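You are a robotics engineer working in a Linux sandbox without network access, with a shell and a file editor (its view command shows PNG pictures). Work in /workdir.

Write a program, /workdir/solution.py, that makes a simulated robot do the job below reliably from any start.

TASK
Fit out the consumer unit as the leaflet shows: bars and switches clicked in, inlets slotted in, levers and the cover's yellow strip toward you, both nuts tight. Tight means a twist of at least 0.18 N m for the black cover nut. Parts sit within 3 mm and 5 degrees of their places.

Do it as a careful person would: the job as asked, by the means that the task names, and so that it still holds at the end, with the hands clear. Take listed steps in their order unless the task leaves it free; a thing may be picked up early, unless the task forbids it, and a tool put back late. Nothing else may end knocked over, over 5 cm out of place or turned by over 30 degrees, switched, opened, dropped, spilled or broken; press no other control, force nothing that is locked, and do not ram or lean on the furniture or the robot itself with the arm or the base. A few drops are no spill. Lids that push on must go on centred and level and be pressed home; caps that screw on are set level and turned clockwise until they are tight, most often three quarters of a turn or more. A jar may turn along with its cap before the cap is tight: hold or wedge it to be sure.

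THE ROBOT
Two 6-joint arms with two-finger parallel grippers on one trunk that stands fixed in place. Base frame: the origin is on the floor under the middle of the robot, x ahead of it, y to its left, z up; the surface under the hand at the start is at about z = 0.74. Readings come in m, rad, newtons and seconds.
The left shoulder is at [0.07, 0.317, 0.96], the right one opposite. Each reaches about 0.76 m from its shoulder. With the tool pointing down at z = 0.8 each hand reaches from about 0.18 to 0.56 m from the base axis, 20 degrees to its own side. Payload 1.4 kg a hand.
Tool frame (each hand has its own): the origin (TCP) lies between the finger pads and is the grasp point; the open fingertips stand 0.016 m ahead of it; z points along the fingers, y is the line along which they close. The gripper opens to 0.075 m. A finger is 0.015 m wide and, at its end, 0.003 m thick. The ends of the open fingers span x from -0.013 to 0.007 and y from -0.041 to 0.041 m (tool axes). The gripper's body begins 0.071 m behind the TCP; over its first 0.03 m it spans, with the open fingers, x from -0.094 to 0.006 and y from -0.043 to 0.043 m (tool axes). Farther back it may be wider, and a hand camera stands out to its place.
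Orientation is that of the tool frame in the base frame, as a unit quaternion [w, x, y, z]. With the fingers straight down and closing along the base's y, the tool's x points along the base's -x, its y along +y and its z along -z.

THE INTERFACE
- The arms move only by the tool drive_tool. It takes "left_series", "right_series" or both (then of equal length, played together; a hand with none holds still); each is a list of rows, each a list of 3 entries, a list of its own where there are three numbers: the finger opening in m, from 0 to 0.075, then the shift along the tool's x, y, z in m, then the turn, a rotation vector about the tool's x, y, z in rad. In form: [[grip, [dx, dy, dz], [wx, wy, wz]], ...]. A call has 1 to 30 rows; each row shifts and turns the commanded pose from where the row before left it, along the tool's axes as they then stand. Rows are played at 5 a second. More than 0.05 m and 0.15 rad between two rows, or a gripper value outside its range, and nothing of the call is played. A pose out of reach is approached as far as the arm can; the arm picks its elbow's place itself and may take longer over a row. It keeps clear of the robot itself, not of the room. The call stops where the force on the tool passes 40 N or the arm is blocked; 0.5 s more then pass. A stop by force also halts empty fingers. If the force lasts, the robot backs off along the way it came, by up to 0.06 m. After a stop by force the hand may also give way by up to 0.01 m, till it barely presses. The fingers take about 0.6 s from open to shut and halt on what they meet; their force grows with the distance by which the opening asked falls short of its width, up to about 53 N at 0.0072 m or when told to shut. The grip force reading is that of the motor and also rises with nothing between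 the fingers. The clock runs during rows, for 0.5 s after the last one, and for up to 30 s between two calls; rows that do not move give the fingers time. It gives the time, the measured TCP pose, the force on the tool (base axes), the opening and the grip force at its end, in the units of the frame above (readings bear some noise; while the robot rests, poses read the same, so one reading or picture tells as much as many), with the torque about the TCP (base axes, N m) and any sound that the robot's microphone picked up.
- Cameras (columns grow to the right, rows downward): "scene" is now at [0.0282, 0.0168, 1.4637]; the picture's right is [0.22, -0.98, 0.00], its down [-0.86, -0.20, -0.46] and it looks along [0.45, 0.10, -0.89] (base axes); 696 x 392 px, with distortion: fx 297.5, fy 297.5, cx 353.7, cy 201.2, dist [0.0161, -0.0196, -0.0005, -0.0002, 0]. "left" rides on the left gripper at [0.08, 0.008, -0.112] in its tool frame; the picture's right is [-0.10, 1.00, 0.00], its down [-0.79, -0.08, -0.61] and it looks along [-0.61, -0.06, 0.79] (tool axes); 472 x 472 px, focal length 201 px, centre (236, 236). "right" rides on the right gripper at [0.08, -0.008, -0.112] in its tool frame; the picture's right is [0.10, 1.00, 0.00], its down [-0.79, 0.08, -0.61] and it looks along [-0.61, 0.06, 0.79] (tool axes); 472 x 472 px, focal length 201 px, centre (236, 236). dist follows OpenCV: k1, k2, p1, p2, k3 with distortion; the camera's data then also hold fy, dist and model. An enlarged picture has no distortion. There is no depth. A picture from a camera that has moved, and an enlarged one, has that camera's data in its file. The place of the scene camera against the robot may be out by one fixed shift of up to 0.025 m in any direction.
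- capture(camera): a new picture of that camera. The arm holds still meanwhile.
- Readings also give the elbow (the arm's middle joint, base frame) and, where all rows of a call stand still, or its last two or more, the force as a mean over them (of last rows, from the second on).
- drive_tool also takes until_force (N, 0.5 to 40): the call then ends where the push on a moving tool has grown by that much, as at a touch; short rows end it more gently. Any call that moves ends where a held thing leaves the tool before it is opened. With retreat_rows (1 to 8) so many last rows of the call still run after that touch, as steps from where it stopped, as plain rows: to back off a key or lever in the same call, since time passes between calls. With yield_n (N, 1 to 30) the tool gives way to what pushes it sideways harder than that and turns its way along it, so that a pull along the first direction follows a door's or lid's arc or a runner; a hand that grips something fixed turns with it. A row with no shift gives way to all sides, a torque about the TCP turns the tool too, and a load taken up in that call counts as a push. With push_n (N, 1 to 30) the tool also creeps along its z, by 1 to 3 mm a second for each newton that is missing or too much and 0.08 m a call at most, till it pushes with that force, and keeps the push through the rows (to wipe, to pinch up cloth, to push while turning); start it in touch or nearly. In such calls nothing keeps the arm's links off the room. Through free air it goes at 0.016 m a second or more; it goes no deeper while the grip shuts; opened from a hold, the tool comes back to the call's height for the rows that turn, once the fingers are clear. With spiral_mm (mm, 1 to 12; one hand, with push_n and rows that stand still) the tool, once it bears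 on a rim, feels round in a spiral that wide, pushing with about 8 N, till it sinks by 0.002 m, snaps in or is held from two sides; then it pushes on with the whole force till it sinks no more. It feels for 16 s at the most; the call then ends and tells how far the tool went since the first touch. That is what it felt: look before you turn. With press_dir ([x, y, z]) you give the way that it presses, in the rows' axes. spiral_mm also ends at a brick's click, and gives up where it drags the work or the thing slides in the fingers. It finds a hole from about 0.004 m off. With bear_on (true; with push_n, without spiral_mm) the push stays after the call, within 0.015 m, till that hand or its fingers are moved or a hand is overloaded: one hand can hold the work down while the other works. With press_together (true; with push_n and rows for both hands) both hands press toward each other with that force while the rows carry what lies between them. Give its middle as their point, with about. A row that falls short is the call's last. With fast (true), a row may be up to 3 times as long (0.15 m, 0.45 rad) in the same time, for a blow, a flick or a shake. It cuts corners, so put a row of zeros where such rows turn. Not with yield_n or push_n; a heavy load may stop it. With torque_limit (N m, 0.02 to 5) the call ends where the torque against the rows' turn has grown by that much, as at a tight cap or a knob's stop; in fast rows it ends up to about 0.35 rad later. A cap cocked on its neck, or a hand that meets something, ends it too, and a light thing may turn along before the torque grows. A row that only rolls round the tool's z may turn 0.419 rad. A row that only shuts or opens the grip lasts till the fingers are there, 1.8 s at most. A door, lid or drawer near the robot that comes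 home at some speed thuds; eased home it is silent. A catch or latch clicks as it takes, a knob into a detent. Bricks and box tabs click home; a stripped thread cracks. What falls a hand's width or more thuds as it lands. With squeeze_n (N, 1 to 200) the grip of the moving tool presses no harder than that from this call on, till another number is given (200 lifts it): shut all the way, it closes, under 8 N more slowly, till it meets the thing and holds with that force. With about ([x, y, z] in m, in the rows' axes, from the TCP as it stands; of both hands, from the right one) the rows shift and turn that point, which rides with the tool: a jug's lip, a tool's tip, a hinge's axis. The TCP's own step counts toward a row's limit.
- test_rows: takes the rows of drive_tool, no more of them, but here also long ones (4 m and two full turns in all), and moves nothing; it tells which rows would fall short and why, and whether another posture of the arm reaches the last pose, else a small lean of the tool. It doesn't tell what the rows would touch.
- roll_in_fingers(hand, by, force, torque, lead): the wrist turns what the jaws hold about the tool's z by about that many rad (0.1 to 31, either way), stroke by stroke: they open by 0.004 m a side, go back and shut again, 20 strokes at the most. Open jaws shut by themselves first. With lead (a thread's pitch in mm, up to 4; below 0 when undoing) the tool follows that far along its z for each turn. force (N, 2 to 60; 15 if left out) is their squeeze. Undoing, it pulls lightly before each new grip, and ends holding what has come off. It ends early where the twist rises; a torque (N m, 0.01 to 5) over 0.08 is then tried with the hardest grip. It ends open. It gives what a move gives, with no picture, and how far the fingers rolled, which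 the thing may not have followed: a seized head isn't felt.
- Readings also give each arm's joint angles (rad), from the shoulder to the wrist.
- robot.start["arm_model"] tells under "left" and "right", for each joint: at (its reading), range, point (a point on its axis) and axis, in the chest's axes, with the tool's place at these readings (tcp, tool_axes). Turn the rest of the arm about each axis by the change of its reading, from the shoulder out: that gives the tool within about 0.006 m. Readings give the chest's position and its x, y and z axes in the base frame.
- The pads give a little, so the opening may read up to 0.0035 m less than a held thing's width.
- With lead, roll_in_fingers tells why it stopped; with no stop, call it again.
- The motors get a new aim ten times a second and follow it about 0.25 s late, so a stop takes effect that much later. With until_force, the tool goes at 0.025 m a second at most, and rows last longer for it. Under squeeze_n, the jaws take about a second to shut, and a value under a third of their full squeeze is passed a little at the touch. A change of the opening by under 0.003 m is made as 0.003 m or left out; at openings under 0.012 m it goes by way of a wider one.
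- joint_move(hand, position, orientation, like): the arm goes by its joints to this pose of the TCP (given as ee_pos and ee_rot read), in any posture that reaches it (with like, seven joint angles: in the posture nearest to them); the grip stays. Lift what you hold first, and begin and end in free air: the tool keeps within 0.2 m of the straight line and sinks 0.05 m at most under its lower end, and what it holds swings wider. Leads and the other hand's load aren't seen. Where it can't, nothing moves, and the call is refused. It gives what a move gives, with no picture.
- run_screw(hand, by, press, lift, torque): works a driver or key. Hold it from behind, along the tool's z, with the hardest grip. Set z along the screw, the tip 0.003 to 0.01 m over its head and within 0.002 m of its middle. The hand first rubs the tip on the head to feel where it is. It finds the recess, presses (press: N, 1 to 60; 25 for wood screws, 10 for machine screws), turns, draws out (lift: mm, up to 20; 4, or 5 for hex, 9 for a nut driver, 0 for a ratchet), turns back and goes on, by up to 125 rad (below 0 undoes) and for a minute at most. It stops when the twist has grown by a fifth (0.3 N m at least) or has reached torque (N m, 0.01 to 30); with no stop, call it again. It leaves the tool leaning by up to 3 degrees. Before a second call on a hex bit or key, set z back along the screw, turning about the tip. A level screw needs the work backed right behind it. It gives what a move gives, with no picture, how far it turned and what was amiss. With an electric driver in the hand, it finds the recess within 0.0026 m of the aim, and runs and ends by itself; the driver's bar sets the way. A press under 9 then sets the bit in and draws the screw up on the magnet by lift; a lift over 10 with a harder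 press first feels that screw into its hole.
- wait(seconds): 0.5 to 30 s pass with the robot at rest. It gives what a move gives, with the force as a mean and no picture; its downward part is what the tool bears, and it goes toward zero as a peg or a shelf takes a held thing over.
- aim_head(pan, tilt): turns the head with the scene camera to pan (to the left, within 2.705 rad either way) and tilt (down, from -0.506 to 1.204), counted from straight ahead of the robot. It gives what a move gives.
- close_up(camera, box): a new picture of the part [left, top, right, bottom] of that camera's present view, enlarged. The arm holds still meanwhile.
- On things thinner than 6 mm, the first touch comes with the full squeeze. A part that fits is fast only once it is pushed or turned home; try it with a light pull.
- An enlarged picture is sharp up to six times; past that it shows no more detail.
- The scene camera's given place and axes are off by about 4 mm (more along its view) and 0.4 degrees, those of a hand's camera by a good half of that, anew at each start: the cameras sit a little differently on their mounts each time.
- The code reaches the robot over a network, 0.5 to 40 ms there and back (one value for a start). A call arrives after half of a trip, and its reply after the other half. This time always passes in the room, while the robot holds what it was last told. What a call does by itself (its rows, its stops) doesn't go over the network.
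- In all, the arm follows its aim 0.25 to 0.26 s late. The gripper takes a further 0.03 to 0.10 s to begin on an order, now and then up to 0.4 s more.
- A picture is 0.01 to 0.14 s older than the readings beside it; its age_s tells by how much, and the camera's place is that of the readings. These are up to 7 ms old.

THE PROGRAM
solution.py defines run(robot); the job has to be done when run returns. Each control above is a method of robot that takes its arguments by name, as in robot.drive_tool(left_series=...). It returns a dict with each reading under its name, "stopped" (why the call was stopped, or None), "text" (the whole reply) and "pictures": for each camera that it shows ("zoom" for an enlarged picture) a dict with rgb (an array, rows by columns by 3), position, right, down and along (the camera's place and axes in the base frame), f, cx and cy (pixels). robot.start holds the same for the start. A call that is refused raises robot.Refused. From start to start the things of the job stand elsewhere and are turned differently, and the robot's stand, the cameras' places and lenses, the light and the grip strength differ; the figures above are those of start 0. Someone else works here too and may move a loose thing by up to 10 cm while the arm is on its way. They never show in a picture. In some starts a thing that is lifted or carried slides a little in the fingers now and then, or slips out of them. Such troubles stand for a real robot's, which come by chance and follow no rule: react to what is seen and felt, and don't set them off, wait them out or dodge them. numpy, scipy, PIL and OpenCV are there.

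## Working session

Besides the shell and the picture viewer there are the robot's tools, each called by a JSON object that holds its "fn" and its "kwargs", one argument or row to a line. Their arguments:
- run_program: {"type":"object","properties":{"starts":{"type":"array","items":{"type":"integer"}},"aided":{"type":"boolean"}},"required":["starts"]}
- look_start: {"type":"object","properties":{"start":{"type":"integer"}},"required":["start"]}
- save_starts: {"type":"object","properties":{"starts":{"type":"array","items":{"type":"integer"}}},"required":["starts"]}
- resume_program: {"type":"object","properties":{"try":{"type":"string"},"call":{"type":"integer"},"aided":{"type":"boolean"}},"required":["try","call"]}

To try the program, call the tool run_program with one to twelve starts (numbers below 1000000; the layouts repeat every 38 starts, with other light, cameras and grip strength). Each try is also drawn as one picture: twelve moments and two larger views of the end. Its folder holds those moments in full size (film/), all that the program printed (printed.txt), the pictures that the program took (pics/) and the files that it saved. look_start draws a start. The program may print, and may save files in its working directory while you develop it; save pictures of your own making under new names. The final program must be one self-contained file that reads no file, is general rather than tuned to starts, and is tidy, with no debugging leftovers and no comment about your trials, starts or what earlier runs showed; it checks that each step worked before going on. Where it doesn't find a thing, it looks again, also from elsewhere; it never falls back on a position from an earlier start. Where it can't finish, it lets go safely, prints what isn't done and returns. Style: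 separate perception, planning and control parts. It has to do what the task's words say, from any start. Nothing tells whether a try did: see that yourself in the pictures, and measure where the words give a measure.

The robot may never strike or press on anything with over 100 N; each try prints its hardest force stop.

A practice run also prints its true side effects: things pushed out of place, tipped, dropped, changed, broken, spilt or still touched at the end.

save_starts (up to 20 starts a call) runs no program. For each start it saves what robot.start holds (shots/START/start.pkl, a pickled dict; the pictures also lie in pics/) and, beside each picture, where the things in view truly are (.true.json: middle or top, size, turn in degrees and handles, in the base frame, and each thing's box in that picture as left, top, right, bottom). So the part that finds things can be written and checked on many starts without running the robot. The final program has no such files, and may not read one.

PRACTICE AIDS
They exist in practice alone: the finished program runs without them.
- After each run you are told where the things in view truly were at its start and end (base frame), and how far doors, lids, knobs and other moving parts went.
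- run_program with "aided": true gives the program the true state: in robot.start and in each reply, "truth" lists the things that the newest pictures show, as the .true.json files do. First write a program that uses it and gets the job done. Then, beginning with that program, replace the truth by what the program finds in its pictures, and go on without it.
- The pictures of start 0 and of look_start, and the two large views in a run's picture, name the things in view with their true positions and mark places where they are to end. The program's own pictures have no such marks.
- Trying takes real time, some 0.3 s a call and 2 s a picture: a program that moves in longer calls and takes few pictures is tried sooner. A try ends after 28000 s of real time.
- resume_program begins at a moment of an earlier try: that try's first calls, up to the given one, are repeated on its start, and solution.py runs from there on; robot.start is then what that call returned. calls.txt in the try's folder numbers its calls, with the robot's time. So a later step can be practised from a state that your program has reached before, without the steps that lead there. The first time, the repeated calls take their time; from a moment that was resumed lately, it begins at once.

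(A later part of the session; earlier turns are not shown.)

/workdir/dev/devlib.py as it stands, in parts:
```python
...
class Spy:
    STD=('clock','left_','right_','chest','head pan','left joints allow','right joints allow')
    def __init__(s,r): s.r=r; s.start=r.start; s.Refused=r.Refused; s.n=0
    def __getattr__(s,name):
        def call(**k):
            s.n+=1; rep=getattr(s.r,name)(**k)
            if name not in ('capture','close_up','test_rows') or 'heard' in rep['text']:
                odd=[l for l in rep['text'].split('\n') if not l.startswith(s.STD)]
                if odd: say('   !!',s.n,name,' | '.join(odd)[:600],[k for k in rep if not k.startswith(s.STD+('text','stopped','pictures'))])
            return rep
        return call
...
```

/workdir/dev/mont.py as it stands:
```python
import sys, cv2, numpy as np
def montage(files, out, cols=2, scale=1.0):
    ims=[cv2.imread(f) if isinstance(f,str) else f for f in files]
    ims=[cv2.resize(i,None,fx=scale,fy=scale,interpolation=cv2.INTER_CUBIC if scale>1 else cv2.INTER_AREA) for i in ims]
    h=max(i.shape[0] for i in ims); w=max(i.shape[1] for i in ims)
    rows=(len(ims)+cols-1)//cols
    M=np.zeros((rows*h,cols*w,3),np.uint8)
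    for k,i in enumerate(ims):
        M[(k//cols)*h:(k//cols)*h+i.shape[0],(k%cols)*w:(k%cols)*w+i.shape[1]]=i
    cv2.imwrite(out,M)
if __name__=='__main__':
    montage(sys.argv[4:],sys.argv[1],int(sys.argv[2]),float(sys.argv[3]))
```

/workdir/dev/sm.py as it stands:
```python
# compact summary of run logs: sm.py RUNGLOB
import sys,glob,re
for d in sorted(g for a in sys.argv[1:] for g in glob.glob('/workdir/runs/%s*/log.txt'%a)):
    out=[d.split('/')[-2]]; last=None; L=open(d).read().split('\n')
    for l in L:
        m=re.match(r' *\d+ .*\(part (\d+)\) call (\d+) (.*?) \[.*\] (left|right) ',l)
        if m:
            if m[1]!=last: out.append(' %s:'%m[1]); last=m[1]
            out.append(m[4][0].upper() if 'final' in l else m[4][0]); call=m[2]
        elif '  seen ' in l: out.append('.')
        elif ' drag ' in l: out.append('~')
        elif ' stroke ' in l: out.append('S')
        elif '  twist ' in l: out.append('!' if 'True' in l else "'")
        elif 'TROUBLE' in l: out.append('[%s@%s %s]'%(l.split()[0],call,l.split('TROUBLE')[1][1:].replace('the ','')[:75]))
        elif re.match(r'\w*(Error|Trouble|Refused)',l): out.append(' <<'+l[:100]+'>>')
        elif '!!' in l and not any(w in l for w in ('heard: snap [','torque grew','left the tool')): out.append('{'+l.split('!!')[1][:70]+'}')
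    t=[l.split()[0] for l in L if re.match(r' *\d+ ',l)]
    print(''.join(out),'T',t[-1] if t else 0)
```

{"fn": "run_program", "kwargs": {
  "starts": [15,16,17,18,19,20,23,45]
}}

```text
start 15: the program ran to its end; ended at 300 s after 235 calls; force stops 0; side effects: none; picture: runs/033_start15/film.png
truly, at the start (base frame, m): cable inlet middle [0.389, -0.179, 0.758], turned -171.0 degrees; cable inlet middle [0.359, -0.003, 0.758], turned -116.0 degrees; cable inlet middle [0.309, -0.057, 0.758], turned -110.0 degrees; cable inlet middle [0.393, -0.072, 0.758], turned 171.0 degrees; white front cover middle [0.521, -0.362, 0.763], turned 170.0 degrees; red main switch middle [0.747, 0.353, 0.758], turned 3.0 degrees; blue earth leakage switch middle [0.494, 0.462, 0.758], turned -127.0 degrees; narrow circuit breaker middle [0.713, 0.135, 0.776], turned -82.0 degrees; narrow circuit breaker middle [0.498, 0.378, 0.776], turned -90.0 degrees; narrow circuit breaker middle [0.485, 0.333, 0.776], turned -78.0 degrees; blue earth leakage switch middle [0.382, 0.325, 0.758], turned 174.0 degrees; narrow circuit breaker middle [0.499, 0.277, 0.776], turned -78.0 degrees; narrow circuit breaker middle [0.624, 0.204, 0.776], turned -103.0 degrees; narrow circuit breaker middle [0.407, 0.153, 0.776], turned -92.0 degrees; green earth bar middle [0.388, 0.073, 0.746], turned -101.0 degrees; blue neutral bar middle [0.605, 0.304, 0.746], turned 131.0 degrees
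truly, at the end (base frame, m): cable inlet middle [0.389, -0.179, 0.758], turned -171.0 degrees; cable inlet middle [0.359, -0.003, 0.758], turned -116.0 degrees; cable inlet middle [0.309, -0.057, 0.758], turned -110.0 degrees; cable inlet middle [0.393, -0.072, 0.758], turned 171.0 degrees; white front cover middle [0.521, -0.362, 0.763], turned 170.0 degrees; red main switch middle [0.747, 0.353, 0.758], turned 3.0 degrees; blue earth leakage switch middle [0.494, 0.462, 0.758], turned -127.0 degrees; narrow circuit breaker middle [0.713, 0.135, 0.776], turned -82.0 degrees; narrow circuit breaker middle [0.498, 0.378, 0.776], turned -90.0 degrees; narrow circuit breaker middle [0.485, 0.333, 0.776], turned -78.0 degrees; blue earth leakage switch middle [0.382, 0.325, 0.758], turned 174.0 degrees; narrow circuit breaker middle [0.499, 0.277, 0.776], turned -78.0 degrees; narrow circuit breaker middle [0.624, 0.204, 0.776], turned -103.0 degrees; narrow circuit breaker middle [0.407, 0.153, 0.776], turned -92.0 degrees; green earth bar middle [0.474, 0.04, 0.756], turned 90.0 degrees; blue neutral bar middle [0.358, 0.537, 0.746], turned -139.0 degrees

start 16: the program ran to its end; ended at 1554 s after 974 calls; force stops 0; side effects: none; picture: runs/033_start16/film.png
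truly, at the start (base frame, m): cable inlet middle [0.347, 0.245, 0.758], turned 84.0 degrees; cable inlet middle [0.283, -0.022, 0.758], turned 58.0 degrees; cable inlet middle [0.263, 0.118, 0.758], turned 156.0 degrees; cable inlet middle [0.346, 0.015, 0.758], turned -35.0 degrees; white front cover middle [0.444, -0.288, 0.763], turned -165.0 degrees; red main switch middle [0.675, 0.502, 0.758], turned -85.0 degrees; blue earth leakage switch middle [0.378, 0.617, 0.758], turned 74.0 degrees; narrow circuit breaker middle [0.535, 0.287, 0.776], turned -84.0 degrees; narrow circuit breaker middle [0.531, 0.385, 0.776], turned -70.0 degrees; narrow circuit breaker middle [0.402, 0.451, 0.776], turned -83.0 degrees; blue earth leakage switch middle [0.649, 0.275, 0.758], turned -9.0 degrees; narrow circuit breaker middle [0.384, 0.4, 0.776], turned -100.0 degrees; narrow circuit breaker middle [0.42, 0.336, 0.776], turned -89.0 degrees; narrow circuit breaker middle [0.434, 0.268, 0.776], turned -68.0 degrees; green earth bar middle [0.413, 0.533, 0.746], turned -162.0 degrees; blue neutral bar middle [0.276, 0.416, 0.746], turned 15.0 degrees
truly, at the end (base frame, m): cable inlet middle [0.553, 0.152, 0.762], turned -88.0 degrees; cable inlet middle [0.558, 0.04, 0.762], turned 92.0 degrees; cable inlet middle [0.555, 0.096, 0.762], turned -88.0 degrees; white front cover middle [0.477, 0.065, 0.785], turned -88.0 degrees; red main switch middle [0.473, 0.155, 0.783], turned -88.0 degrees; blue earth leakage switch middle [0.474, 0.119, 0.783], turned -88.0 degrees; narrow circuit breaker middle [0.48, -0.017, 0.783], turned -88.0 degrees; narrow circuit breaker middle [0.479, 0.001, 0.783], turned -88.0 degrees; narrow circuit breaker middle [0.477, 0.055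, 0.782], turned -88.0 degrees; blue earth leakage switch middle [0.478, 0.028, 0.783], turned -88.0 degrees; narrow circuit breaker middle [0.481, -0.036, 0.783], turned -88.0 degrees; narrow circuit breaker middle [0.475, 0.092, 0.783], turned -88.0 degrees; narrow circuit breaker middle [0.476, 0.074, 0.783], turned -88.0 degrees; green earth bar middle [0.407, 0.142, 0.756], turned -87.0 degrees; blue neutral bar middle [0.41, 0.062, 0.756], turned -88.0 degrees; blue neutral bar middle [0.414, -0.018, 0.756], turned -88.0 degrees
solution.py:2269: RuntimeWarning: invalid value encountered in arccos
  say(step.name, "call", self.robot.n, body.kind, body.middle / MM, move.hand, move.cost, "final" * int(move.final), 'tilt %.0f' % (np.arccos(-move.pick[2, 2]) / DEG), move.width / MM, 'skew %.0f lean %.0f' % (self.planner.skew / DEG, move.target[2, 1] / DEG * move.final))

start 17: the program ran to its end; ended at 1322 s after 815 calls; force stops 0; side effects: none; picture: runs/033_start17/film.png
truly, at the start (base frame, m): cable inlet middle [0.204, 0.008, 0.758], turned -57.0 degrees; cable inlet middle [0.271, -0.018, 0.758], turned -160.0 degrees; cable inlet middle [0.215, -0.076, 0.758], turned -39.0 degrees; cable inlet middle [0.487, -0.195, 0.758], turned -127.0 degrees; white front cover middle [0.323, -0.447, 0.763], turned -97.0 degrees; red main switch middle [0.588, 0.3, 0.758], turned 120.0 degrees; blue earth leakage switch middle [0.694, 0.214, 0.758], turned -112.0 degrees; narrow circuit breaker middle [0.511, 0.132, 0.776], turned -137.0 degrees; narrow circuit breaker middle [0.443, 0.38, 0.776], turned -119.0 degrees; narrow circuit breaker middle [0.458, 0.308, 0.776], turned -101.0 degrees; blue earth leakage switch middle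 [0.579, 0.207, 0.776], turned -99.0 degrees; narrow circuit breaker middle [0.45, 0.251, 0.776], turned -86.0 degrees; narrow circuit breaker middle [0.429, 0.204, 0.776], turned -98.0 degrees; narrow circuit breaker middle [0.377, 0.174, 0.776], turned -103.0 degrees; green earth bar middle [0.318, 0.277, 0.746], turned 26.0 degrees; blue neutral bar middle [0.254, 0.139, 0.746], turned 151.0 degrees
truly, at the end (base frame, m): cable inlet middle [0.464, -0.17, 0.762], turned -103.0 degrees; cable inlet middle [0.502, -0.006, 0.762], turned -103.0 degrees; cable inlet middle [0.476, -0.115, 0.762], turned 77.0 degrees; cable inlet middle [0.489, -0.06, 0.762], turned -103.0 degrees; white front cover middle [0.405, -0.069, 0.786], turned -103.0 degrees; red main switch middle [0.426, 0.019, 0.783], turned -103.0 degrees; blue earth leakage switch middle [0.397, -0.105, 0.782], turned -103.0 degrees; narrow circuit breaker middle [0.386, -0.149, 0.783], turned -103.0 degrees; narrow circuit breaker middle [0.382, -0.167, 0.783], turned -104.0 degrees; narrow circuit breaker middle [0.39, -0.131, 0.783], turned -103.0 degrees; blue earth leakage switch middle [0.418, -0.016, 0.783], turned -103.0 degrees; narrow circuit breaker middle [0.403, -0.078, 0.783], turned -103.0 degrees; narrow circuit breaker middle [0.407, -0.061, 0.783], turned -104.0 degrees; narrow circuit breaker middle [0.411, -0.043, 0.783], turned -104.0 degrees; black cover nut middle [0.437, 0.065, 0.81], turned 41.0 degrees; black cover nut middle [0.262, -0.109, 0.752], turned 110.0 degrees

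start 18: the program ran to its end; ended at 1349 s after 841 calls; force stops 0; side effects: cu mcb5 is still touched; picture: runs/033_start18/film.png
truly, at the start (base frame, m): cable inlet middle [0.422, -0.098, 0.758], turned -75.0 degrees; cable inlet middle [0.494, -0.19, 0.758], turned -118.0 degrees; cable inlet middle [0.386, -0.041, 0.758], turned 137.0 degrees; white front cover middle [0.618, -0.418, 0.763], turned 29.0 degrees; red main switch middle [0.48, 0.425, 0.758], turned 102.0 degrees; blue earth leakage switch middle [0.635, 0.4, 0.758], turned 84.0 degrees; narrow circuit breaker middle [0.695, 0.145, 0.776], turned -92.0 degrees; narrow circuit breaker middle [0.52, 0.352, 0.776], turned -93.0 degrees; narrow circuit breaker middle [0.546, 0.309, 0.776], turned -75.0 degrees; blue earth leakage switch middle [0.706, 0.251, 0.758], turned -158.0 degrees; narrow circuit breaker middle [0.489, 0.245, 0.776], turned -103.0 degrees; narrow circuit breaker middle [0.386, 0.132, 0.776], turned -73.0 degrees; narrow circuit breaker middle [0.545, 0.167, 0.776], turned -72.0 degrees; green earth bar middle [0.413, 0.044, 0.746], turned 159.0 degrees; blue neutral bar middle [0.404, 0.27, 0.746], turned 96.0 degrees; blue neutral bar middle [0.329, 0.244, 0.746], turned -114.0 degrees
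truly, at the end (base frame, m): cable inlet middle [0.661, 0.033, 0.762], turned -81.0 degrees; cable inlet middle [0.688, -0.133, 0.762], turned -80.0 degrees; cable inlet middle [0.679, -0.077, 0.762], turned -80.0 degrees; cable inlet middle [0.67, -0.022, 0.762], turned 100.0 degrees; white front cover middle [0.618, -0.418, 0.763], turned 29.0 degrees; red main switch middle [0.581, 0.027, 0.783], turned -80.0 degrees; blue earth leakage switch middle [0.635, 0.4, 0.758], turned 84.0 degrees; narrow circuit breaker middle [0.695, 0.145, 0.776], turned -92.0 degrees; narrow circuit breaker middle [0.52, 0.352, 0.776], turned -93.0 degrees; narrow circuit breaker middle [0.546, 0.309, 0.776], turned -75.0 degrees; blue earth leakage switch middle [0.587, -0.009, 0.783], turned -80.0 degrees; narrow circuit breaker middle [0.489, 0.245, 0.776], turned -103.0 degrees; narrow circuit breaker middle [0.627, -0.059, 0.76], turned -170.0 degrees; narrow circuit breaker middle [0.585, -0.038, 0.802], turned -81.0 degrees; green earth bar middle [0.517, 0.005, 0.756], turned 99.0 degrees; blue neutral bar middle [0.544, -0.153, 0.756], turned 99.0 degrees

start 19: the program ran to its end; ended at 1008 s after 654 calls; force stops 1, the hardest at 40 N; side effects: cu inlet3 is still touched; picture: runs/033_start19/film.png
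truly, at the start (base frame, m): cable inlet middle [0.29, -0.318, 0.758], turned 41.0 degrees; cable inlet middle [0.343, -0.206, 0.758], turned 99.0 degrees; cable inlet middle [0.352, -0.292, 0.758], turned 39.0 degrees; cable inlet middle [0.464, -0.321, 0.758], turned 157.0 degrees; white front cover middle [0.529, -0.477, 0.763], turned -12.0 degrees; red main switch middle [0.348, 0.159, 0.758], turned -28.0 degrees; blue earth leakage switch middle [0.59, 0.259, 0.776], turned -85.0 degrees; narrow circuit breaker middle [0.661, 0.005, 0.776], turned -58.0 degrees; narrow circuit breaker middle [0.423, 0.317, 0.776], turned -83.0 degrees; narrow circuit breaker middle [0.475, 0.234, 0.776], turned -87.0 degrees; blue earth leakage switch middle [0.639, 0.168, 0.758], turned -84.0 degrees; narrow circuit breaker middle [0.469, 0.197, 0.776], turned -93.0 degrees; narrow circuit breaker middle [0.515, 0.131, 0.776], turned -76.0 degrees; narrow circuit breaker middle [0.524, 0.078, 0.776], turned -82.0 degrees; green earth bar middle [0.322, 0.304, 0.746], turned -133.0 degrees; blue neutral bar middle [0.378, 0.407, 0.746], turned 150.0 degrees
truly, at the end (base frame, m): cable inlet middle [0.586, -0.158, 0.762], turned -90.0 degrees; cable inlet middle [0.586, -0.045, 0.762], turned -90.0 degrees; cable inlet middle [0.586, -0.101, 0.762], turned -90.0 degrees; cable inlet middle [0.588, -0.215, 0.791], turned -96.0 degrees; white front cover middle [0.529, -0.477, 0.763], turned -12.0 degrees; red main switch middle [0.348, 0.159, 0.758], turned -28.0 degrees; blue earth leakage switch middle [0.59, 0.259, 0.776], turned -85.0 degrees; narrow circuit breaker middle [0.661, 0.005, 0.776], turned -58.0 degrees; narrow circuit breaker middle [0.423, 0.317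, 0.776], turned -83.0 degrees; narrow circuit breaker middle [0.475, 0.234, 0.776], turned -87.0 degrees; blue earth leakage switch middle [0.639, 0.168, 0.758], turned -84.0 degrees; narrow circuit breaker middle [0.469, 0.197, 0.776], turned -93.0 degrees; narrow circuit breaker middle [0.515, 0.131, 0.776], turned -76.0 degrees; narrow circuit breaker middle [0.524, 0.078, 0.776], turned -82.0 degrees; green earth bar middle [0.44, -0.05, 0.756], turned 90.0 degrees; blue neutral bar middle [0.44, -0.21, 0.756], turned 90.0 degrees

start 20: the program ran to its end; ended at 1751 s after 999 calls; force stops 0; side effects: none; picture: runs/033_start20/film.png
truly, at the start (base frame, m): cable inlet middle [0.615, 0.277, 0.758], turned -22.0 degrees; cable inlet middle [0.369, -0.111, 0.758], turned 71.0 degrees; cable inlet middle [0.352, -0.01, 0.758], turned 99.0 degrees; cable inlet middle [0.391, 0.108, 0.758], turned 16.0 degrees; white front cover middle [0.508, -0.434, 0.763], turned 95.0 degrees; red main switch middle [0.369, 0.284, 0.758], turned 163.0 degrees; blue earth leakage switch middle [0.727, 0.272, 0.758], turned -86.0 degrees; narrow circuit breaker middle [0.621, 0.223, 0.776], turned -102.0 degrees; narrow circuit breaker middle [0.518, 0.394, 0.776], turned -105.0 degrees; narrow circuit breaker middle [0.518, 0.352, 0.776], turned -93.0 degrees; blue earth leakage switch middle [0.497, 0.486, 0.758], turned -169.0 degrees; narrow circuit breaker middle [0.516, 0.273, 0.776], turned -84.0 degrees; narrow circuit breaker middle [0.497, 0.229, 0.776], turned -90.0 degrees; narrow circuit breaker middle [0.518, 0.187, 0.776], turned -97.0 degrees; green earth bar middle [0.649, 0.433, 0.746], turned -87.0 degrees; blue neutral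 bar middle [0.426, 0.381, 0.746], turned -91.0 degrees
truly, at the end (base frame, m): cable inlet middle [0.63, 0.04, 0.762], turned 88.0 degrees; cable inlet middle [0.626, -0.072, 0.762], turned 87.0 degrees; white front cover middle [0.547, -0.039, 0.785], turned -92.0 degrees; red main switch middle [0.55, 0.05, 0.783], turned -92.0 degrees; blue earth leakage switch middle [0.545, -0.077, 0.782], turned -92.0 degrees; narrow circuit breaker middle [0.542, -0.14, 0.783], turned -93.0 degrees; narrow circuit breaker middle [0.546, -0.05, 0.783], turned -93.0 degrees; narrow circuit breaker middle [0.544, -0.104, 0.783], turned -93.0 degrees; blue earth leakage switch middle [0.549, 0.014, 0.783], turned -93.0 degrees; narrow circuit breaker middle [0.547, -0.031, 0.783], turned -92.0 degrees; narrow circuit breaker middle [0.548, -0.013, 0.783], turned -93.0 degrees; narrow circuit breaker middle [0.543, -0.122, 0.783], turned -93.0 degrees; black cover nut middle [0.541, -0.178, 0.812], turned -21.0 degrees; black cover nut middle [0.552, 0.097, 0.809], turned -154.0 degrees

start 23: the program ran to its end; ended at 1161 s after 796 calls; force stops 0; side effects: cu mcb0 is still touched; picture: runs/033_start23/film.png
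truly, at the start (base frame, m): cable inlet middle [0.406, -0.119, 0.758], turned -86.0 degrees; cable inlet middle [0.483, -0.265, 0.758], turned -155.0 degrees; cable inlet middle [0.374, -0.193, 0.758], turned -161.0 degrees; cable inlet middle [0.365, 0.021, 0.758], turned 12.0 degrees; white front cover middle [0.54, -0.468, 0.763], turned 154.0 degrees; red main switch middle [0.601, 0.307, 0.776], turned -82.0 degrees; blue earth leakage switch middle [0.732, 0.273, 0.758], turned 168.0 degrees; narrow circuit breaker middle [0.596, 0.167, 0.776], turned -96.0 degrees; narrow circuit breaker middle [0.524, 0.389, 0.776], turned -91.0 degrees; narrow circuit breaker middle [0.493, 0.322, 0.776], turned -90.0 degrees; blue earth leakage switch middle [0.447, 0.467, 0.758], turned 56.0 degrees; narrow circuit breaker middle [0.442, 0.258, 0.776], turned -84.0 degrees; narrow circuit breaker middle [0.596, 0.242, 0.776], turned -71.0 degrees; narrow circuit breaker middle [0.497, 0.189, 0.776], turned -112.0 degrees; green earth bar middle [0.354, 0.224, 0.746], turned -93.0 degrees; blue neutral bar middle [0.69, 0.391, 0.746], turned 11.0 degrees
truly, at the end (base frame, m): cable inlet middle [0.614, -0.023, 0.762], turned -90.0 degrees; cable inlet middle [0.613, -0.079, 0.762], turned -91.0 degrees; cable inlet middle [0.613, -0.135, 0.762], turned 90.0 degrees; cable inlet middle [0.613, 0.033, 0.762], turned 89.0 degrees; white front cover middle [0.54, -0.468, 0.763], turned 154.0 degrees; red main switch middle [0.534, 0.04, 0.783], turned -90.0 degrees; blue earth leakage switch middle [0.534, 0.004, 0.783], turned -90.0 degrees; narrow circuit breaker middle [0.349, -0.06, 0.777], turned 140.0 degrees; narrow circuit breaker middle [0.533, -0.114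, 0.783], turned -91.0 degrees; narrow circuit breaker middle [0.533, -0.042, 0.782], turned -90.0 degrees; blue earth leakage switch middle [0.533, -0.087, 0.783], turned -90.0 degrees; narrow circuit breaker middle [0.533, -0.023, 0.783], turned -90.0 degrees; narrow circuit breaker middle [0.533, -0.133, 0.782], turned -91.0 degrees; narrow circuit breaker middle [0.533, -0.06, 0.783], turned -90.0 degrees; green earth bar middle [0.468, 0.03, 0.756], turned -90.0 degrees; blue neutral bar middle [0.467, -0.13, 0.756], turned 90.0 degrees

start 45: the program ran to its end; ended at 1649 s after 1014 calls; force stops 0; side effects: cu mcb1 is still touched; picture: runs/033_start45/film.png
truly, at the start (base frame, m): cable inlet middle [0.37, 0.173, 0.758], turned -17.0 degrees; cable inlet middle [0.387, -0.015, 0.758], turned 37.0 degrees; cable inlet middle [0.447, -0.209, 0.758], turned 34.0 degrees; cable inlet middle [0.357, -0.144, 0.758], turned -119.0 degrees; white front cover middle [0.612, -0.332, 0.763], turned 18.0 degrees; red main switch middle [0.486, 0.4, 0.758], turned 176.0 degrees; blue earth leakage switch middle [0.631, 0.362, 0.758], turned -13.0 degrees; narrow circuit breaker middle [0.58, 0.25, 0.776], turned -72.0 degrees; narrow circuit breaker middle [0.392, 0.404, 0.776], turned -83.0 degrees; narrow circuit breaker middle [0.295, 0.352, 0.776], turned -96.0 degrees; blue earth leakage switch middle [0.365, 0.089, 0.758], turned 174.0 degrees; narrow circuit breaker middle [0.4, 0.299, 0.776], turned -67.0 degrees; narrow circuit breaker middle [0.401, 0.235, 0.776], turned -87.0 degrees; narrow circuit breaker middle [0.462, 0.192, 0.776], turned -79.0 degrees; green earth bar middle [0.282, 0.255, 0.752], turned -76.0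 degrees; blue neutral bar middle [0.316, 0.281, 0.746], turned -60.0 degrees
truly, at the end (base frame, m): cable inlet middle [0.605, 0.048, 0.762], turned -77.0 degrees; cable inlet middle [0.592, 0.103, 0.762], turned 104.0 degrees; cable inlet middle [0.618, -0.007, 0.762], turned 104.0 degrees; cable inlet middle [0.632, -0.061, 0.762], turned -76.0 degrees; white front cover middle [0.612, -0.332, 0.763], turned 18.0 degrees; red main switch middle [0.513, 0.09, 0.783], turned -77.0 degrees; blue earth leakage switch middle [0.543, -0.034, 0.783], turned -76.0 degrees; narrow circuit breaker middle [0.549, -0.06, 0.783], turned -76.0 degrees; narrow circuit breaker middle [0.558, -0.077, 0.855], turned -77.0 degrees; narrow circuit breaker middle [0.573, -0.072, 0.785], turned -76.0 degrees; blue earth leakage switch middle [0.521, 0.055, 0.783], turned -76.0 degrees; narrow circuit breaker middle [0.528, 0.028, 0.783], turned -77.0 degrees; narrow circuit breaker middle [0.536, -0.007, 0.783], turned -76.0 degrees; narrow circuit breaker middle [0.532, 0.011, 0.782], turned -76.0 degrees; green earth bar middle [0.451, 0.064, 0.756], turned -76.0 degrees; blue neutral bar middle [0.489, -0.092, 0.756], turned -76.0 degrees
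```

```bash
cd /workdir/dev && python3 sm.py 033; cat lg.sh mv.sh; grep -h mem ../runs/033*/log.txt
```

```text
033_start15 1:lL. 2:lL.{ 125 drive_tool left hand out of reach, approached as far as the arm c} 3:ll[294@146 fingers did not get round neutral bar]l[319@166 fingers did not get round neutral bar]l[344@187 fingers did not get round neutral bar]ll[396@228 fingers did not get round neutral bar][say("TROUBLE",@228 , trouble); count_trouble(subject)] <<KeyError: 'too many troubles'>> T 396
033_start16 1:llL. 2:lL. 3:llL. 4:L.. 5:L. 6:L. 7:R. 8:llL. 9:lrL. 10:L. 11:L. 12:L. 13:lR. 14:L. 15:L. 16:lR. 17:R... 18:L.S'''''!! 19:R[1319@750 fingers did not get round nut]R[1346@773 fingers did not get round nut]R[1373@795 fingers did not get round nut]L..........S''''''''''!! T 1764
033_start17 1:llL. 2:lL. 3:lR. 4:L. 5:R.... 6:R. 7:R. 8:lL. 9:lR. 10:L. 11:L. 12:L. 13:lrR. 14:L. 15:R{ 568 drive_tool heard: pop ['heard']}. 16:lR. 17:R. 18:L.S'!!'!'''''''!! 19:R[1469@764 fingers did not get round nut][1489@764 no nut is within reach][1499@764 no nut is within reach][1505@764 no nut is within reach][say("TROUBLE",@764 , trouble); count_trouble(subject)] <<KeyError: 'too many troubles'>> T 1505
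033_start18 1:llL. 2:llR. 3:llR[386@198 fingers did not close on neutral bar][447@198 no neutral bar is within reach][497@198 no neutral bar is within reach]R. 4:L. 5:R. 6:R. 7:R. 8:lL. 9:lL. 10:R.[866@503 breaker has not stayed in its place]L......[1056@574 breaker does not go into its place]lR......[1292@695 breaker does not go into its place]R......[1487@790 breaker does not go into its place][say("TROUBLE",@790 , trouble); count_trouble(subject)] <<KeyError: 'too many troubles'>> T 1487
033_start19 1:lR. 2:lR. 3:llR. 4:R......[498@199 inlet does not go into its place]R......[637@273 inlet does not go into its place]R.... 5:R. 6:R. 7:R......[914@426 inlet does not go into its place]R{ 511 drive_tool stops so far: 1, the hardest at 40 N | stopped in row }[967@496 right arm fell short: stopped in row 5 (right hand): force on tool passed i]{ 512 drive_tool stops so far: 1, the hardest at 40 N ['stops so far']}{ 513 drive_tool stops so far: 1, the hardest at 40 N ['stops so far']}{ 514 drive_tool stops so far: 1, the hardest at 40 N ['stops so far']}{ 527 drive_tool stops so far: 1, the hardest at 40 N ['stops so far']}{ 528 drive_tool stops so far: 1, the hardest at 40 N ['stops so far']}{ 532 drive_tool stops so far: 1, the hardest at 40 N ['stops so far']}{ 533 drive_tool stops so far: 1, the hardest at 40 N ['stops so far']}{ 534 drive_tool stops so far: 1, the hardest at 40 N ['stops so far']}R{ 536 drive_tool stops so far: 1, the hardest at 40 N ['stops so far']}{ 540 drive_tool stops so far: 1, the hardest at 40 N ['stops so far']}{ 542 drive_tool stops so far: 1, the hardest at 40 N ['stops so far']}{ 543 drive_tool stops so far: 1, the hardest at 40 N ['stops so far']}{ 545 drive_tool stops so far: 1, the hardest at 40 N ['stops so far']}{ 547 drive_tool stops so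 far: 1, the hardest at 40 N ['stops so far']}{ 549 drive_tool stops so far: 1, the hardest at 40 N ['stops so far']}{ 550 drive_tool stops so far: 1, the hardest at 40 N ['stops so far']}{ 551 drive_tool stops so far: 1, the hardest at 40 N ['stops so far']}{ 552 drive_tool stops so far: 1, the hardest at 40 N ['stops so far']}.{ 554 drive_tool stops so far: 1, the hardest at 40 N ['stops so far']}{ 556 drive_tool stops so far: 1, the hardest at 40 N ['stops so far']}{ 557 drive_tool stops so far: 1, the hardest at 40 N ['stops so far']}.{ 559 drive_tool stops so far: 1, the hardest at 40 N ['stops so far']}{ 561 drive_tool stops so far: 1, the hardest at 40 N ['stops so far']}{ 562 drive_tool stops so far: 1, the hardest at 40 N ['stops so far']}.{ 564 drive_tool stops so far: 1, the hardest at 40 N ['stops so far']}{ 566 drive_tool stops so far: 1, the hardest at 40 N ['stops so far']}{ 567 drive_tool stops so far: 1, the hardest at 40 N ['stops so far']}{ 568 drive_tool stops so far: 1, the hardest at 40 N ['stops so far']}{ 569 drive_tool stops so far: 1, the hardest at 40 N ['stops so far']}.{ 571 drive_tool stops so far: 1, the hardest at 40 N ['stops so far']}{ 573 drive_tool stops so far: 1, the hardest at 40 N ['stops so far']}{ 574 drive_tool stops so far: 1, the hardest at 40 N ['stops so far']}{ 575 drive_tool stops so far: 1, the hardest at 40 N ['stops so far']}.{ 577 drive_tool stops so far: 1, the hardest at 40 N ['stops so far']}{ 579 drive_tool stops so far: 1, the hardest at 40 N ['stops so far']}{ 580 drive_tool stops so far: 1, the hardest at 40 N ['stops so far']}.{ 582 drive_tool stops so far: 1, the hardest at 40 N ['stops so far']}[1100@535 inlet does not go into its place]{ 584 drive_tool stops so far: 1, the hardest at 40 N ['stops so far']}{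 585 drive_tool stops so far: 1, the hardest at 40 N ['stops so far']}{ 586 drive_tool stops so far: 1, the hardest at 40 N ['stops so far']}{ 599 drive_tool stops so far: 1, the hardest at 40 N ['stops so far']}{ 600 drive_tool stops so far: 1, the hardest at 40 N ['stops so far']}{ 604 drive_tool stops so far: 1, the hardest at 40 N ['stops so far']}{ 605 drive_tool stops so far: 1, the hardest at 40 N ['stops so far']}{ 606 drive_tool stops so far: 1, the hardest at 40 N ['stops so far']}R{ 608 drive_tool stops so far: 1, the hardest at 40 N ['stops so far']}{ 612 drive_tool stops so far: 1, the hardest at 40 N ['stops so far']}{ 614 drive_tool stops so far: 1, the hardest at 40 N ['stops so far']}{ 615 drive_tool stops so far: 1, the hardest at 40 N ['stops so far']}{ 616 drive_tool stops so far: 1, the hardest at 40 N ['stops so far']}{ 618 drive_tool stops so far: 1, the hardest at 40 N ['stops so far']}{ 620 drive_tool stops so far: 1, the hardest at 40 N ['stops so far']}{ 622 drive_tool stops so far: 1, the hardest at 40 N ['stops so far']}{ 623 drive_tool stops so far: 1, the hardest at 40 N ['stops so far']}.{ 625 drive_tool stops so far: 1, the hardest at 40 N ['stops so far']}{ 627 drive_tool stops so far: 1, the hardest at 40 N ['stops so far']}{ 628 drive_tool stops so far: 1, the hardest at 40 N ['stops so far']}.{ 630 drive_tool stops so far: 1, the hardest at 40 N ['stops so far']}{ 632 drive_tool stops so far: 1, the hardest at 40 N ['stops so far']}{ 633 drive_tool stops so far: 1, the hardest at 40 N ['stops so far']}{ 634 drive_tool stops so far: 1, the hardest at 40 N ['stops so far']}.{ 636 drive_tool stops so far: 1, the hardest at 40 N ['stops so far']}{ 638 drive_tool stops so far: 1, the hardest at 40 N ['stops so far']}{ 639 drive_tool stops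 so far: 1, the hardest at 40 N ['stops so far']}.{ 641 drive_tool stops so far: 1, the hardest at 40 N ['stops so far']}{ 643 drive_tool stops so far: 1, the hardest at 40 N ['stops so far']}{ 644 drive_tool stops so far: 1, the hardest at 40 N ['stops so far']}.{ 646 drive_tool stops so far: 1, the hardest at 40 N ['stops so far']}{ 648 drive_tool stops so far: 1, the hardest at 40 N ['stops so far']}{ 649 drive_tool stops so far: 1, the hardest at 40 N ['stops so far']}{ 650 drive_tool stops so far: 1, the hardest at 40 N ['stops so far']}{ 651 drive_tool stops so far: 1, the hardest at 40 N ['stops so far']}.{ 653 drive_tool stops so far: 1, the hardest at 40 N ['stops so far']}[1233@607 inlet does not go into its place][say("TROUBLE",@607 , trouble); count_trouble(subject)] <<KeyError: 'too many troubles'>> T 1233
033_start20 1:llL. 2:lR. 3:l[310@147 a neutral bar is no longer where it was]llR. 4:L. 5:R. 6:rR. 7:lR. 8:lL. 9:lR. 10:lR. 11:lR. 12:lR. 13:lR. 14:lR. 15:lR. 16:lR. 17:R. 18:L.S'''''''''''''''!! 19:lR.S''!!''!! T 1859
033_start23 1:llL. 2:lR. 3:llR. 4:L. 5:R. 6:R. 7:R.... 8:L. 9:lL. 10:L. 11:L. 12:R......[856@448 breaker does not go into its place]R.{ 546 drive_tool heard: snap, pop ['heard']} 13:lR. 14:lR.{ 644 drive_tool right hand out of reach, approached as far as the arm } 15:l{ 648 drive_tool right hand out of reach, approached as far as the arm }[1068@647 right arm fell short: out of reach]lR.{ 708 drive_tool right hand out of reach, approached as far as the arm } 16:l{ 712 drive_tool right hand out of reach, approached as far as the arm }[1169@711 right arm fell short: out of reach]lR[1224@744 fingers did not get round breaker]R[1250@768 fingers did not get round breaker]R[1273@790 fingers did not get round breaker][say("TROUBLE",@790 , trouble); count_trouble(subject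)] <<KeyError: 'too many troubles'>> T 1273
033_start45 1:L. 2:llR. 3:lR. 4:L.... 5:L......[581@222 inlet does not go into its place]L.... 6:R. 7:R.... 8:lL. 9:rL. 10:L.{ 529 drive_tool left hand out of reach, approached as far as the arm c} 11:L{ 533 drive_tool left hand out of reach, approached as far as the arm c}[979@532 left arm fell short: out of reach]L. 12:L. 13:lR.. 14:L. 15:lR..[1346@699 breaker has not stayed in its place]r[1370@796 fingers did not get round breaker]lR......[1657@857 breaker does not go into its place]R......[1942@959 breaker does not go into its place][say("TROUBLE",@959 , trouble); count_trouble(subject)] <<KeyError: 'too many troubles'>> T 1942
#!/bin/bash
# lg.sh RUNGLOB t0 t1 [grep -v pattern]
awk -v a=$2 -v b=$3 '$1>=a && $1<=b' /workdir/runs/$1/log.txt | grep -Ev "${4:-zzzz}" | sed 's/  */ /g; s/\[ /[/g' | cut -c1-${W:-150}
#!/bin/bash
# mv.sh RUNGLOB cols scale n...
d=$(ls -d /workdir/runs/$1* | head -1); c=$2; s=$3; shift 3; f=""; for n in "$@"; do f="$f $d/v/$(printf %03d $n).jpg"; done
python3 /workdir/dev/mont.py /tmp/m.png $c $s $f
 396 mem 461 cpu 23.53
1764 mem 417 cpu 73.00
1505 mem 496 cpu 66.73
1487 mem 987 cpu 71.56
1233 mem 408 cpu 46.04
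1859 mem 412 cpu 72.48
1273 mem 414 cpu 57.76
1942 mem 545 cpu 75.30
```

```bash
cd /workdir/dev && sed -i "s/STD=('clock',/STD=('stops so far','clock',/" devlib.py && sed -i "s/'torque grew','left the tool'/'torque grew','left the tool',\"N ['stops\"/; s/elif 'TROUBLE' in l: out/elif 'TROUBLE' in l and 'say' not in l: out/; s/l.split('!!')\[1\]\[:70\]/l.split('!!')[1].replace('drive_tool ','')[:30]/" sm.py && ./lg.sh 033_start15 195 320 CK; echo; W=260 ./lg.sh 033_start15 225 260 | grep '!!'; echo; ./lg.sh 033_start20 1740 1860 CK
```

```text
 199 look #27 l (0.91,635) corr [-0.1 -0.3 0.1] 0.1 held (0.82,146)
 203 down [0.5 0.2 3.2 -0.2 -0.4 0.1] w 0.51
 207 look #28 l (0.93,628) corr [0.3 0.3 -0.2] 0.1
 207 rests (0.88,139)
 208 neutral bar (part 2) call 102 neutral bar [353.7 452.1 753.0] left 1.66 final tilt 25 13.00 skew 0 lean 0
 214 look #29 l (0.92,403) corr [-0.1 0.1 0.0] 0.0
 215 wood neutral bar 0.32 447.05
 218 look #30 l (0.84,314) corr [0.1 0.0 0.2] 0.0
 218 at [1.0 -0.9 -1.6 0.4 -0.1 0.1]
 223 look #31 l (0.89,390) corr [0.1 -0.1 -0.2] 0.0 held (0.76,117)
 223 hold [-3.4 -0.0 -0.0 0.6 -0.9 0.1] 12.20 w 0.52
 234 look #32 l (0.86,1154) corr [0.4 0.5 -0.1] 0.1 held (0.80,115)
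 237 look #33 l (0.85,1014) corr [-0.0 -0.1 0.2] 0.1 held (0.79,115)
 239 hover [-0.6 -0.8 -1.6 -0.1 0.1 -0.1]
 242 look #34 l (0.82,715) corr [0.1 -0.4 -0.0] 0.1 held (0.83,109)
 242 seen [1.2 -0.2 2.4 -0.7 -0.4 0.1] bend 0.80
 248 !! 123 drive_tool heard: snap ['heard']
 248 pressed 20 [-0.1 1.7 21.3] True
 252 !! 125 drive_tool left hand out of reach, approached as far as the arm can: row 1 (row 1: the arm can't take that pose from this posture; short b
 256 look #35 l (0.84,1143) corr [1.4 1.4 0.2] 0.2
 256 sits 0.83 0.71
 256 latches lacking 0
 256 neutral bar (part 3) call 128 neutral bar [601.5 289.3 746.5] left 4.18 tilt 35 60.00 skew 0 lean 0
 262 look #36 l (0.93,508) corr [0.3 -0.4 0.3] 0.1
 266 look #37 l (0.86,291) corr [0.3 -0.7 0.4] 0.1
 266 at [3.7 -0.6 -2.0 -0.2 0.4 0.5]
 272 look #38 l (0.92,443) corr [0.0 0.3 0.2] 0.1 held (0.86,88)
 272 hold [-2.0 -0.1 0.4 -0.1 0.2 -0.2] 59.20 w 0.49
 278 look #39 l (0.85,120) corr [-0.3 -0.1 -0.1] 0.0 held (0.81,88)
 282 down [5.2 4.8 -1.4 -0.0 0.3 0.0] w 0.48
 285 look #40 l (0.94,128) corr [0.3 -0.3 -0.8] 0.0
 285 rests (0.94,128)
 286 neutral bar (part 3) call 146 neutral bar [348.9 449.4 746.5] left 2.70 tilt 35 60.00 skew 0 lean 0
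 289 look #41 l (0.90,711) corr [-0.2 0.1 -0.4] 0.0
 294 look #42 l (0.93,627) corr [0.2 0.1 0.5] 0.1
 294 at [8.5 2.2 -5.4 2.1 1.2 0.2]
 294 TROUBLE the fingers did not get round the neutral bar
 309 found [] #43
 309 neutral bar (part 3) call 166 neutral bar [352.0 449.0 746.5] left 3.30 tilt 35 60.00 skew 0 lean 0
 314 look #44 l (0.90,697) corr [-0.1 0.5 -0.5] 0.0
 318 look #45 l (0.91,529) corr [-0.1 -0.1 -0.0] 0.0
 318 at [3.4 3.9 2.5 0.3 -0.4 -0.3]
 319 TROUBLE the fingers did not get round the neutral bar

 248 !! 123 drive_tool heard: snap ['heard']
 252 !! 125 drive_tool left hand out of reach, approached as far as the arm can: row 1 (row 1: the arm can't take that pose from this posture; short by 0.0 m and 0.052 rad) ['left hand out of reach, approached as far as the arm can']

1744 look #235 r (0.89,675) corr [0.5 -0.7 0.3] 0.1 held (0.77,158)
1744 hold [-1.1 -0.1 -1.3 -0.7 0.5 0.3] 23.40 w 0.10
1748 look #236 r (0.83,990) corr [-0.7 -0.3 0.7] 0.1 held (0.68,158)
1751 look #237 r (0.83,968) corr [0.3 -0.3 0.2] 0.2 held (0.65,158)
1754 hover [0.5 -0.7 1.2 0.2 -0.4 0.4]
1757 look #238 r (0.80,796) corr [-0.6 -0.7 -0.3] 0.1 held (0.63,158)
1757 seen [0.1 -1.2 2.3 0.1 -0.0 0.2] bend 1.07
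1759 seat [0.2 -0.1 -0.3 0.1 -0.2 0.2]
1762 look #239 r (0.83,1005) corr [-0.1 0.5 0.8] 0.1
1762 sits 0.79 0.28
1762 stroke right 12 tilt 20
1765 look #240 r (0.83,677) corr [0.1 0.2 0.4] 0.1
1767 look #241 r (0.81,567) corr [0.8 -0.3 0.0] 0.1
1782 twist 0 False 11 [0.6 0.1 2.2 -0.2 -0.4 -0.6] [-6.6 -1.8 -0.5]
1796 twist 1 False 11 [1.9 -0.5 1.7 -0.3 -0.3 -1.2] [-5.6 -2.3 -0.3]
1803 !! 970 drive_tool stopped in row 3 (right hand): the torque grew by the amount asked; the commanded pose is now the measured one []
1803 twist 2 True 0 [0.9 0.4 -1.3 0.9 0.0 1.0] [-2.8 -0.5 -3.9]
1805 look #242 r (0.83,584) corr [0.7 -0.2 0.1] 0.1
1809 !! 975 drive_tool stopped in row 3 (right hand): the torque grew by the amount asked; the commanded pose is now the measured one []
1809 twist 3 True 0 [1.1 0.1 0.8 0.3 0.0 0.9] [-2.3 -0.1 -2.0]
1810 look #243 r (0.82,595) corr [-0.3 0.7 -0.0] 0.1
1810 sits 0 0.70
1824 twist 4 False 11 [0.3 -0.0 0.4 -0.0 0.1 -0.6] [-3.0 -1.3 -0.2]
1837 twist 5 False 11 [-0.2 0.0 1.0 -0.1 -0.2 -0.4] [-1.1 -1.5 1.2]
1842 look #244 r (0.82,595) corr [0.9 0.0 0.6] 0.1
1846 !! 990 drive_tool stopped in row 3 (right hand): the torque grew by the amount asked; the commanded pose is now the measured one []
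1846 twist 6 True 1 [0.5 -1.1 0.7 -2.0 -0.0 -7.1] [0.0 -1.4 -0.9]
1851 !! 994 drive_tool stopped in row 3 (right hand): the torque grew by the amount asked; the commanded pose is now the measured one []
1851 twist 7 True 0 [-0.1 -0.1 0.8 0.3 -0.3 0.4] [-0.5 0.2 -0.3]
1853 look #245 r (0.77,595) corr [-0.8 1.4 0.1] 0.2
1853 sits 0.64 0.64
1859 mem 412 cpu 72.48
```

```bash
cd /workdir/dev && grep -h "out of reach" ../runs/033*/log.txt | grep '!!' | sed 's/.*!! //; s/out of reach, approached as far as the arm can//; s/\[.*//' ; sed -n '122,127p' ../runs/033_start15/calls.txt | cut -c1-300; sed -n '/^class Kinematics/,$p' src/a_geom.py
```

```text
125 drive_tool left hand : row 1 (row 1: the arm can't take that pose from this posture; short by 0.0 m and 0.052 rad) 
644 drive_tool right hand : row 1 (row 1: the arm can't take that pose from this posture; short by 0.0 m and 0.052 rad) 
648 drive_tool right hand : row 1 (row 1: joint 4 at its end (1 is at the shoulder); short by 0.025 m and 0.035 rad) 
708 drive_tool right hand : row 1 (row 1: the arm can't take that pose from this posture; short by 0.0 m and 0.07 rad) 
712 drive_tool right hand : row 1 (row 1: joint 4 at its end (1 is at the shoulder); short by 0.013 m and 0.017 rad) 
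529 drive_tool left hand : row 1 (row 1: the arm can't take that pose from this posture; short by 0.0 m and 0.052 rad) 
533 drive_tool left hand : row 1 (row 1: the arm can't take that pose from this posture; short by 0.032 m and 0.035 rad) 
122 185.2 s drive_tool
123 186.3 s drive_tool
124 188.1 s drive_tool
125 189.8 s drive_tool
126 190.5 s drive_tool
127 193.2 s drive_tool
class Kinematics:
    """Closed-form kinematics of one arm, for whole arrays of poses or joint angles at once.

    The six angles are: swing, shoulder, elbow, wrist pitch, wrist yaw, roll. With all of them
    at zero the upper arm is upright, and forearm and tool point ahead.
    """
    SHOULDER_OUT, UPPER, FORE, FORE_UP, WRIST = 0.02, 0.264, 0.245, 0.06, 0.074
    WRIST_IN_TOOL = np.array([-0.044, 0.0, -0.1663])
    TOOL_AT_ZERO = np.array([[0.0, 0, 1], [0, 1, 0], [-1, 0, 0]])
    STIFFNESS = np.array([80.0, 80, 80, 10, 10, 10])
    JOINTS = [0, 1, 3, 4, 5, 6]
    READING_AT_ZERO = np.array([0, 0, np.pi / 2, 0, np.pi / 2, 0])

    def __init__(self, hand, arm_model, chest):
        self.sign = np.array([-1, 1, 1, 1, 1, -1] if hand == "left" else [1, 1, 1, 1, -1, 1])
        self.camera_skew = 0.1 if hand == "left" else -0.1
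        points = np.array(arm_model["point"]) + chest
        self.root = np.array([points[0, 0], points[0, 1], points[1, 2]])
        ends = self.from_reading(np.array(arm_model["range"]).T)
        self.low, self.high = ends.min(0), ends.max(0)

    def from_reading(self, reading):
        return (np.asarray(reading)[..., self.JOINTS] - self.READING_AT_ZERO) * self.sign

    def chain(self, q):
        """Points on the six joints, their axes, and the tool's pose."""
        q = np.asarray(q, float)
        axes_at_zero = (EZ, EY, EY, EY, EZ, EX)
        links = (self.SHOULDER_OUT * EX, self.UPPER * EZ, self.FORE * EX + self.FORE_UP * EZ,
                 self.WRIST * EX, 0 * EX, -self.TOOL_AT_ZERO @ self.WRIST_IN_TOOL)
        R = np.broadcast_to(np.eye(3), q.shape[:-1] + (3, 3))
        p = np.broadcast_to(self.root, q.shape[:-1] + (3,))
        points, axes = [], []
        for j in range(6):
            points.append(p)
            axes.append(R @ axes_at_zero[j])
            R = R @ rot(q[..., j, None].reshape(-1, 1) * axes_at_zero[j]).reshape(R.shape)
            p = p + R @ links[j]
        return np.stack(points, -2), np.stack(axes, -2), pose(p, R @ self.TOOL_AT_ZERO)

    def forward(self, q):
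        return self.chain(q)[2]

    def bend(self, q):
        """The elbow's angle from straight."""
        return q[..., 2] + np.pi / 2 - np.arctan2(self.FORE_UP, self.FORE)

    def jacobian(self, q):
        """Shift and turn of the tool for a unit turn of each joint."""
        points, axes, T = self.chain(q)
        return np.vstack([np.cross(axes, T[:3, 3] - points).T, axes.T])

    def weight_torques(self, q):
        """The torques that the arm's own weight puts on its joints."""
        points, axes, T = self.chain(q)
        weights = ((15, points[1:3].mean(0), 1), (15, (points[2] + 2 * points[3]) / 3, 2),
                   (4, points[4] + 0.04 * axes[4], 3), (8, apply(T, (-0.04, 0, -0.09)), 5))
        return sum((np.cross(place - points, -weight * EZ) * axes).sum(1) * (np.arange(6) <= link)
                   for weight, place, link in weights)

    def give(self, q, point):
        """How far each joint gives for a newton along x, y and z at a point of the tool."""
        points, axes, T = self.chain(q)
        return np.cross(axes, apply(T, point) - points) / self.STIFFNESS[:, None]

    def inverse(self, T, offsets=0.0):
        """Joint angles, less offsets, for tool poses, and how far (rad) they keep from the nearest limit."""
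        R = T[..., :3, :3]
        wrist = T[..., :3, 3] + R @ self.WRIST_IN_TOOL - self.root
        swing = np.arctan2(wrist[..., 1], wrist[..., 0])
        zero = np.zeros_like(swing)
        out = np.stack([np.cos(swing), np.sin(swing), zero], -1)
        side = np.stack([-np.sin(swing), np.cos(swing), zero], -1)
        z = R[..., 2]
        pitch = np.arctan2(-z[..., 2], (z * out).sum(-1))
        yaw = np.arcsin(np.clip((z * side).sum(-1), -1, 1))
        down = -(out * np.sin(pitch)[..., None] + EZ * np.cos(pitch)[..., None])
        roll = np.arctan2(-(R[..., 1] * down).sum(-1), (R[..., 0] * down).sum(-1))
        r = np.hypot(wrist[..., 0], wrist[..., 1]) - self.SHOULDER_OUT - self.WRIST * np.cos(pitch)
        h = wrist[..., 2] + self.WRIST * np.sin(pitch)
        fore = np.hypot(self.FORE, self.FORE_UP)
        cosine = (r * r + h * h - self.UPPER ** 2 - fore ** 2) / (2 * self.UPPER * fore)
        bend = np.arccos(np.clip(cosine, -1, 1))
        shoulder = np.arctan2(r, h) - np.arctan2(fore * np.sin(bend), self.UPPER + fore * np.cos(bend))
        elbow = bend - np.pi / 2 + np.arctan2(self.FORE_UP, self.FORE)
        q = np.stack([swing, shoulder, elbow, wrap(pitch - shoulder - elbow), yaw, roll], -1) - offsets
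        room = np.minimum(np.minimum(q - self.low, self.high - q).min(-1), bend / 2)
        return q, np.where(np.abs(cosine) <= 1, room, np.minimum(room, 1 - np.abs(cosine)))
```

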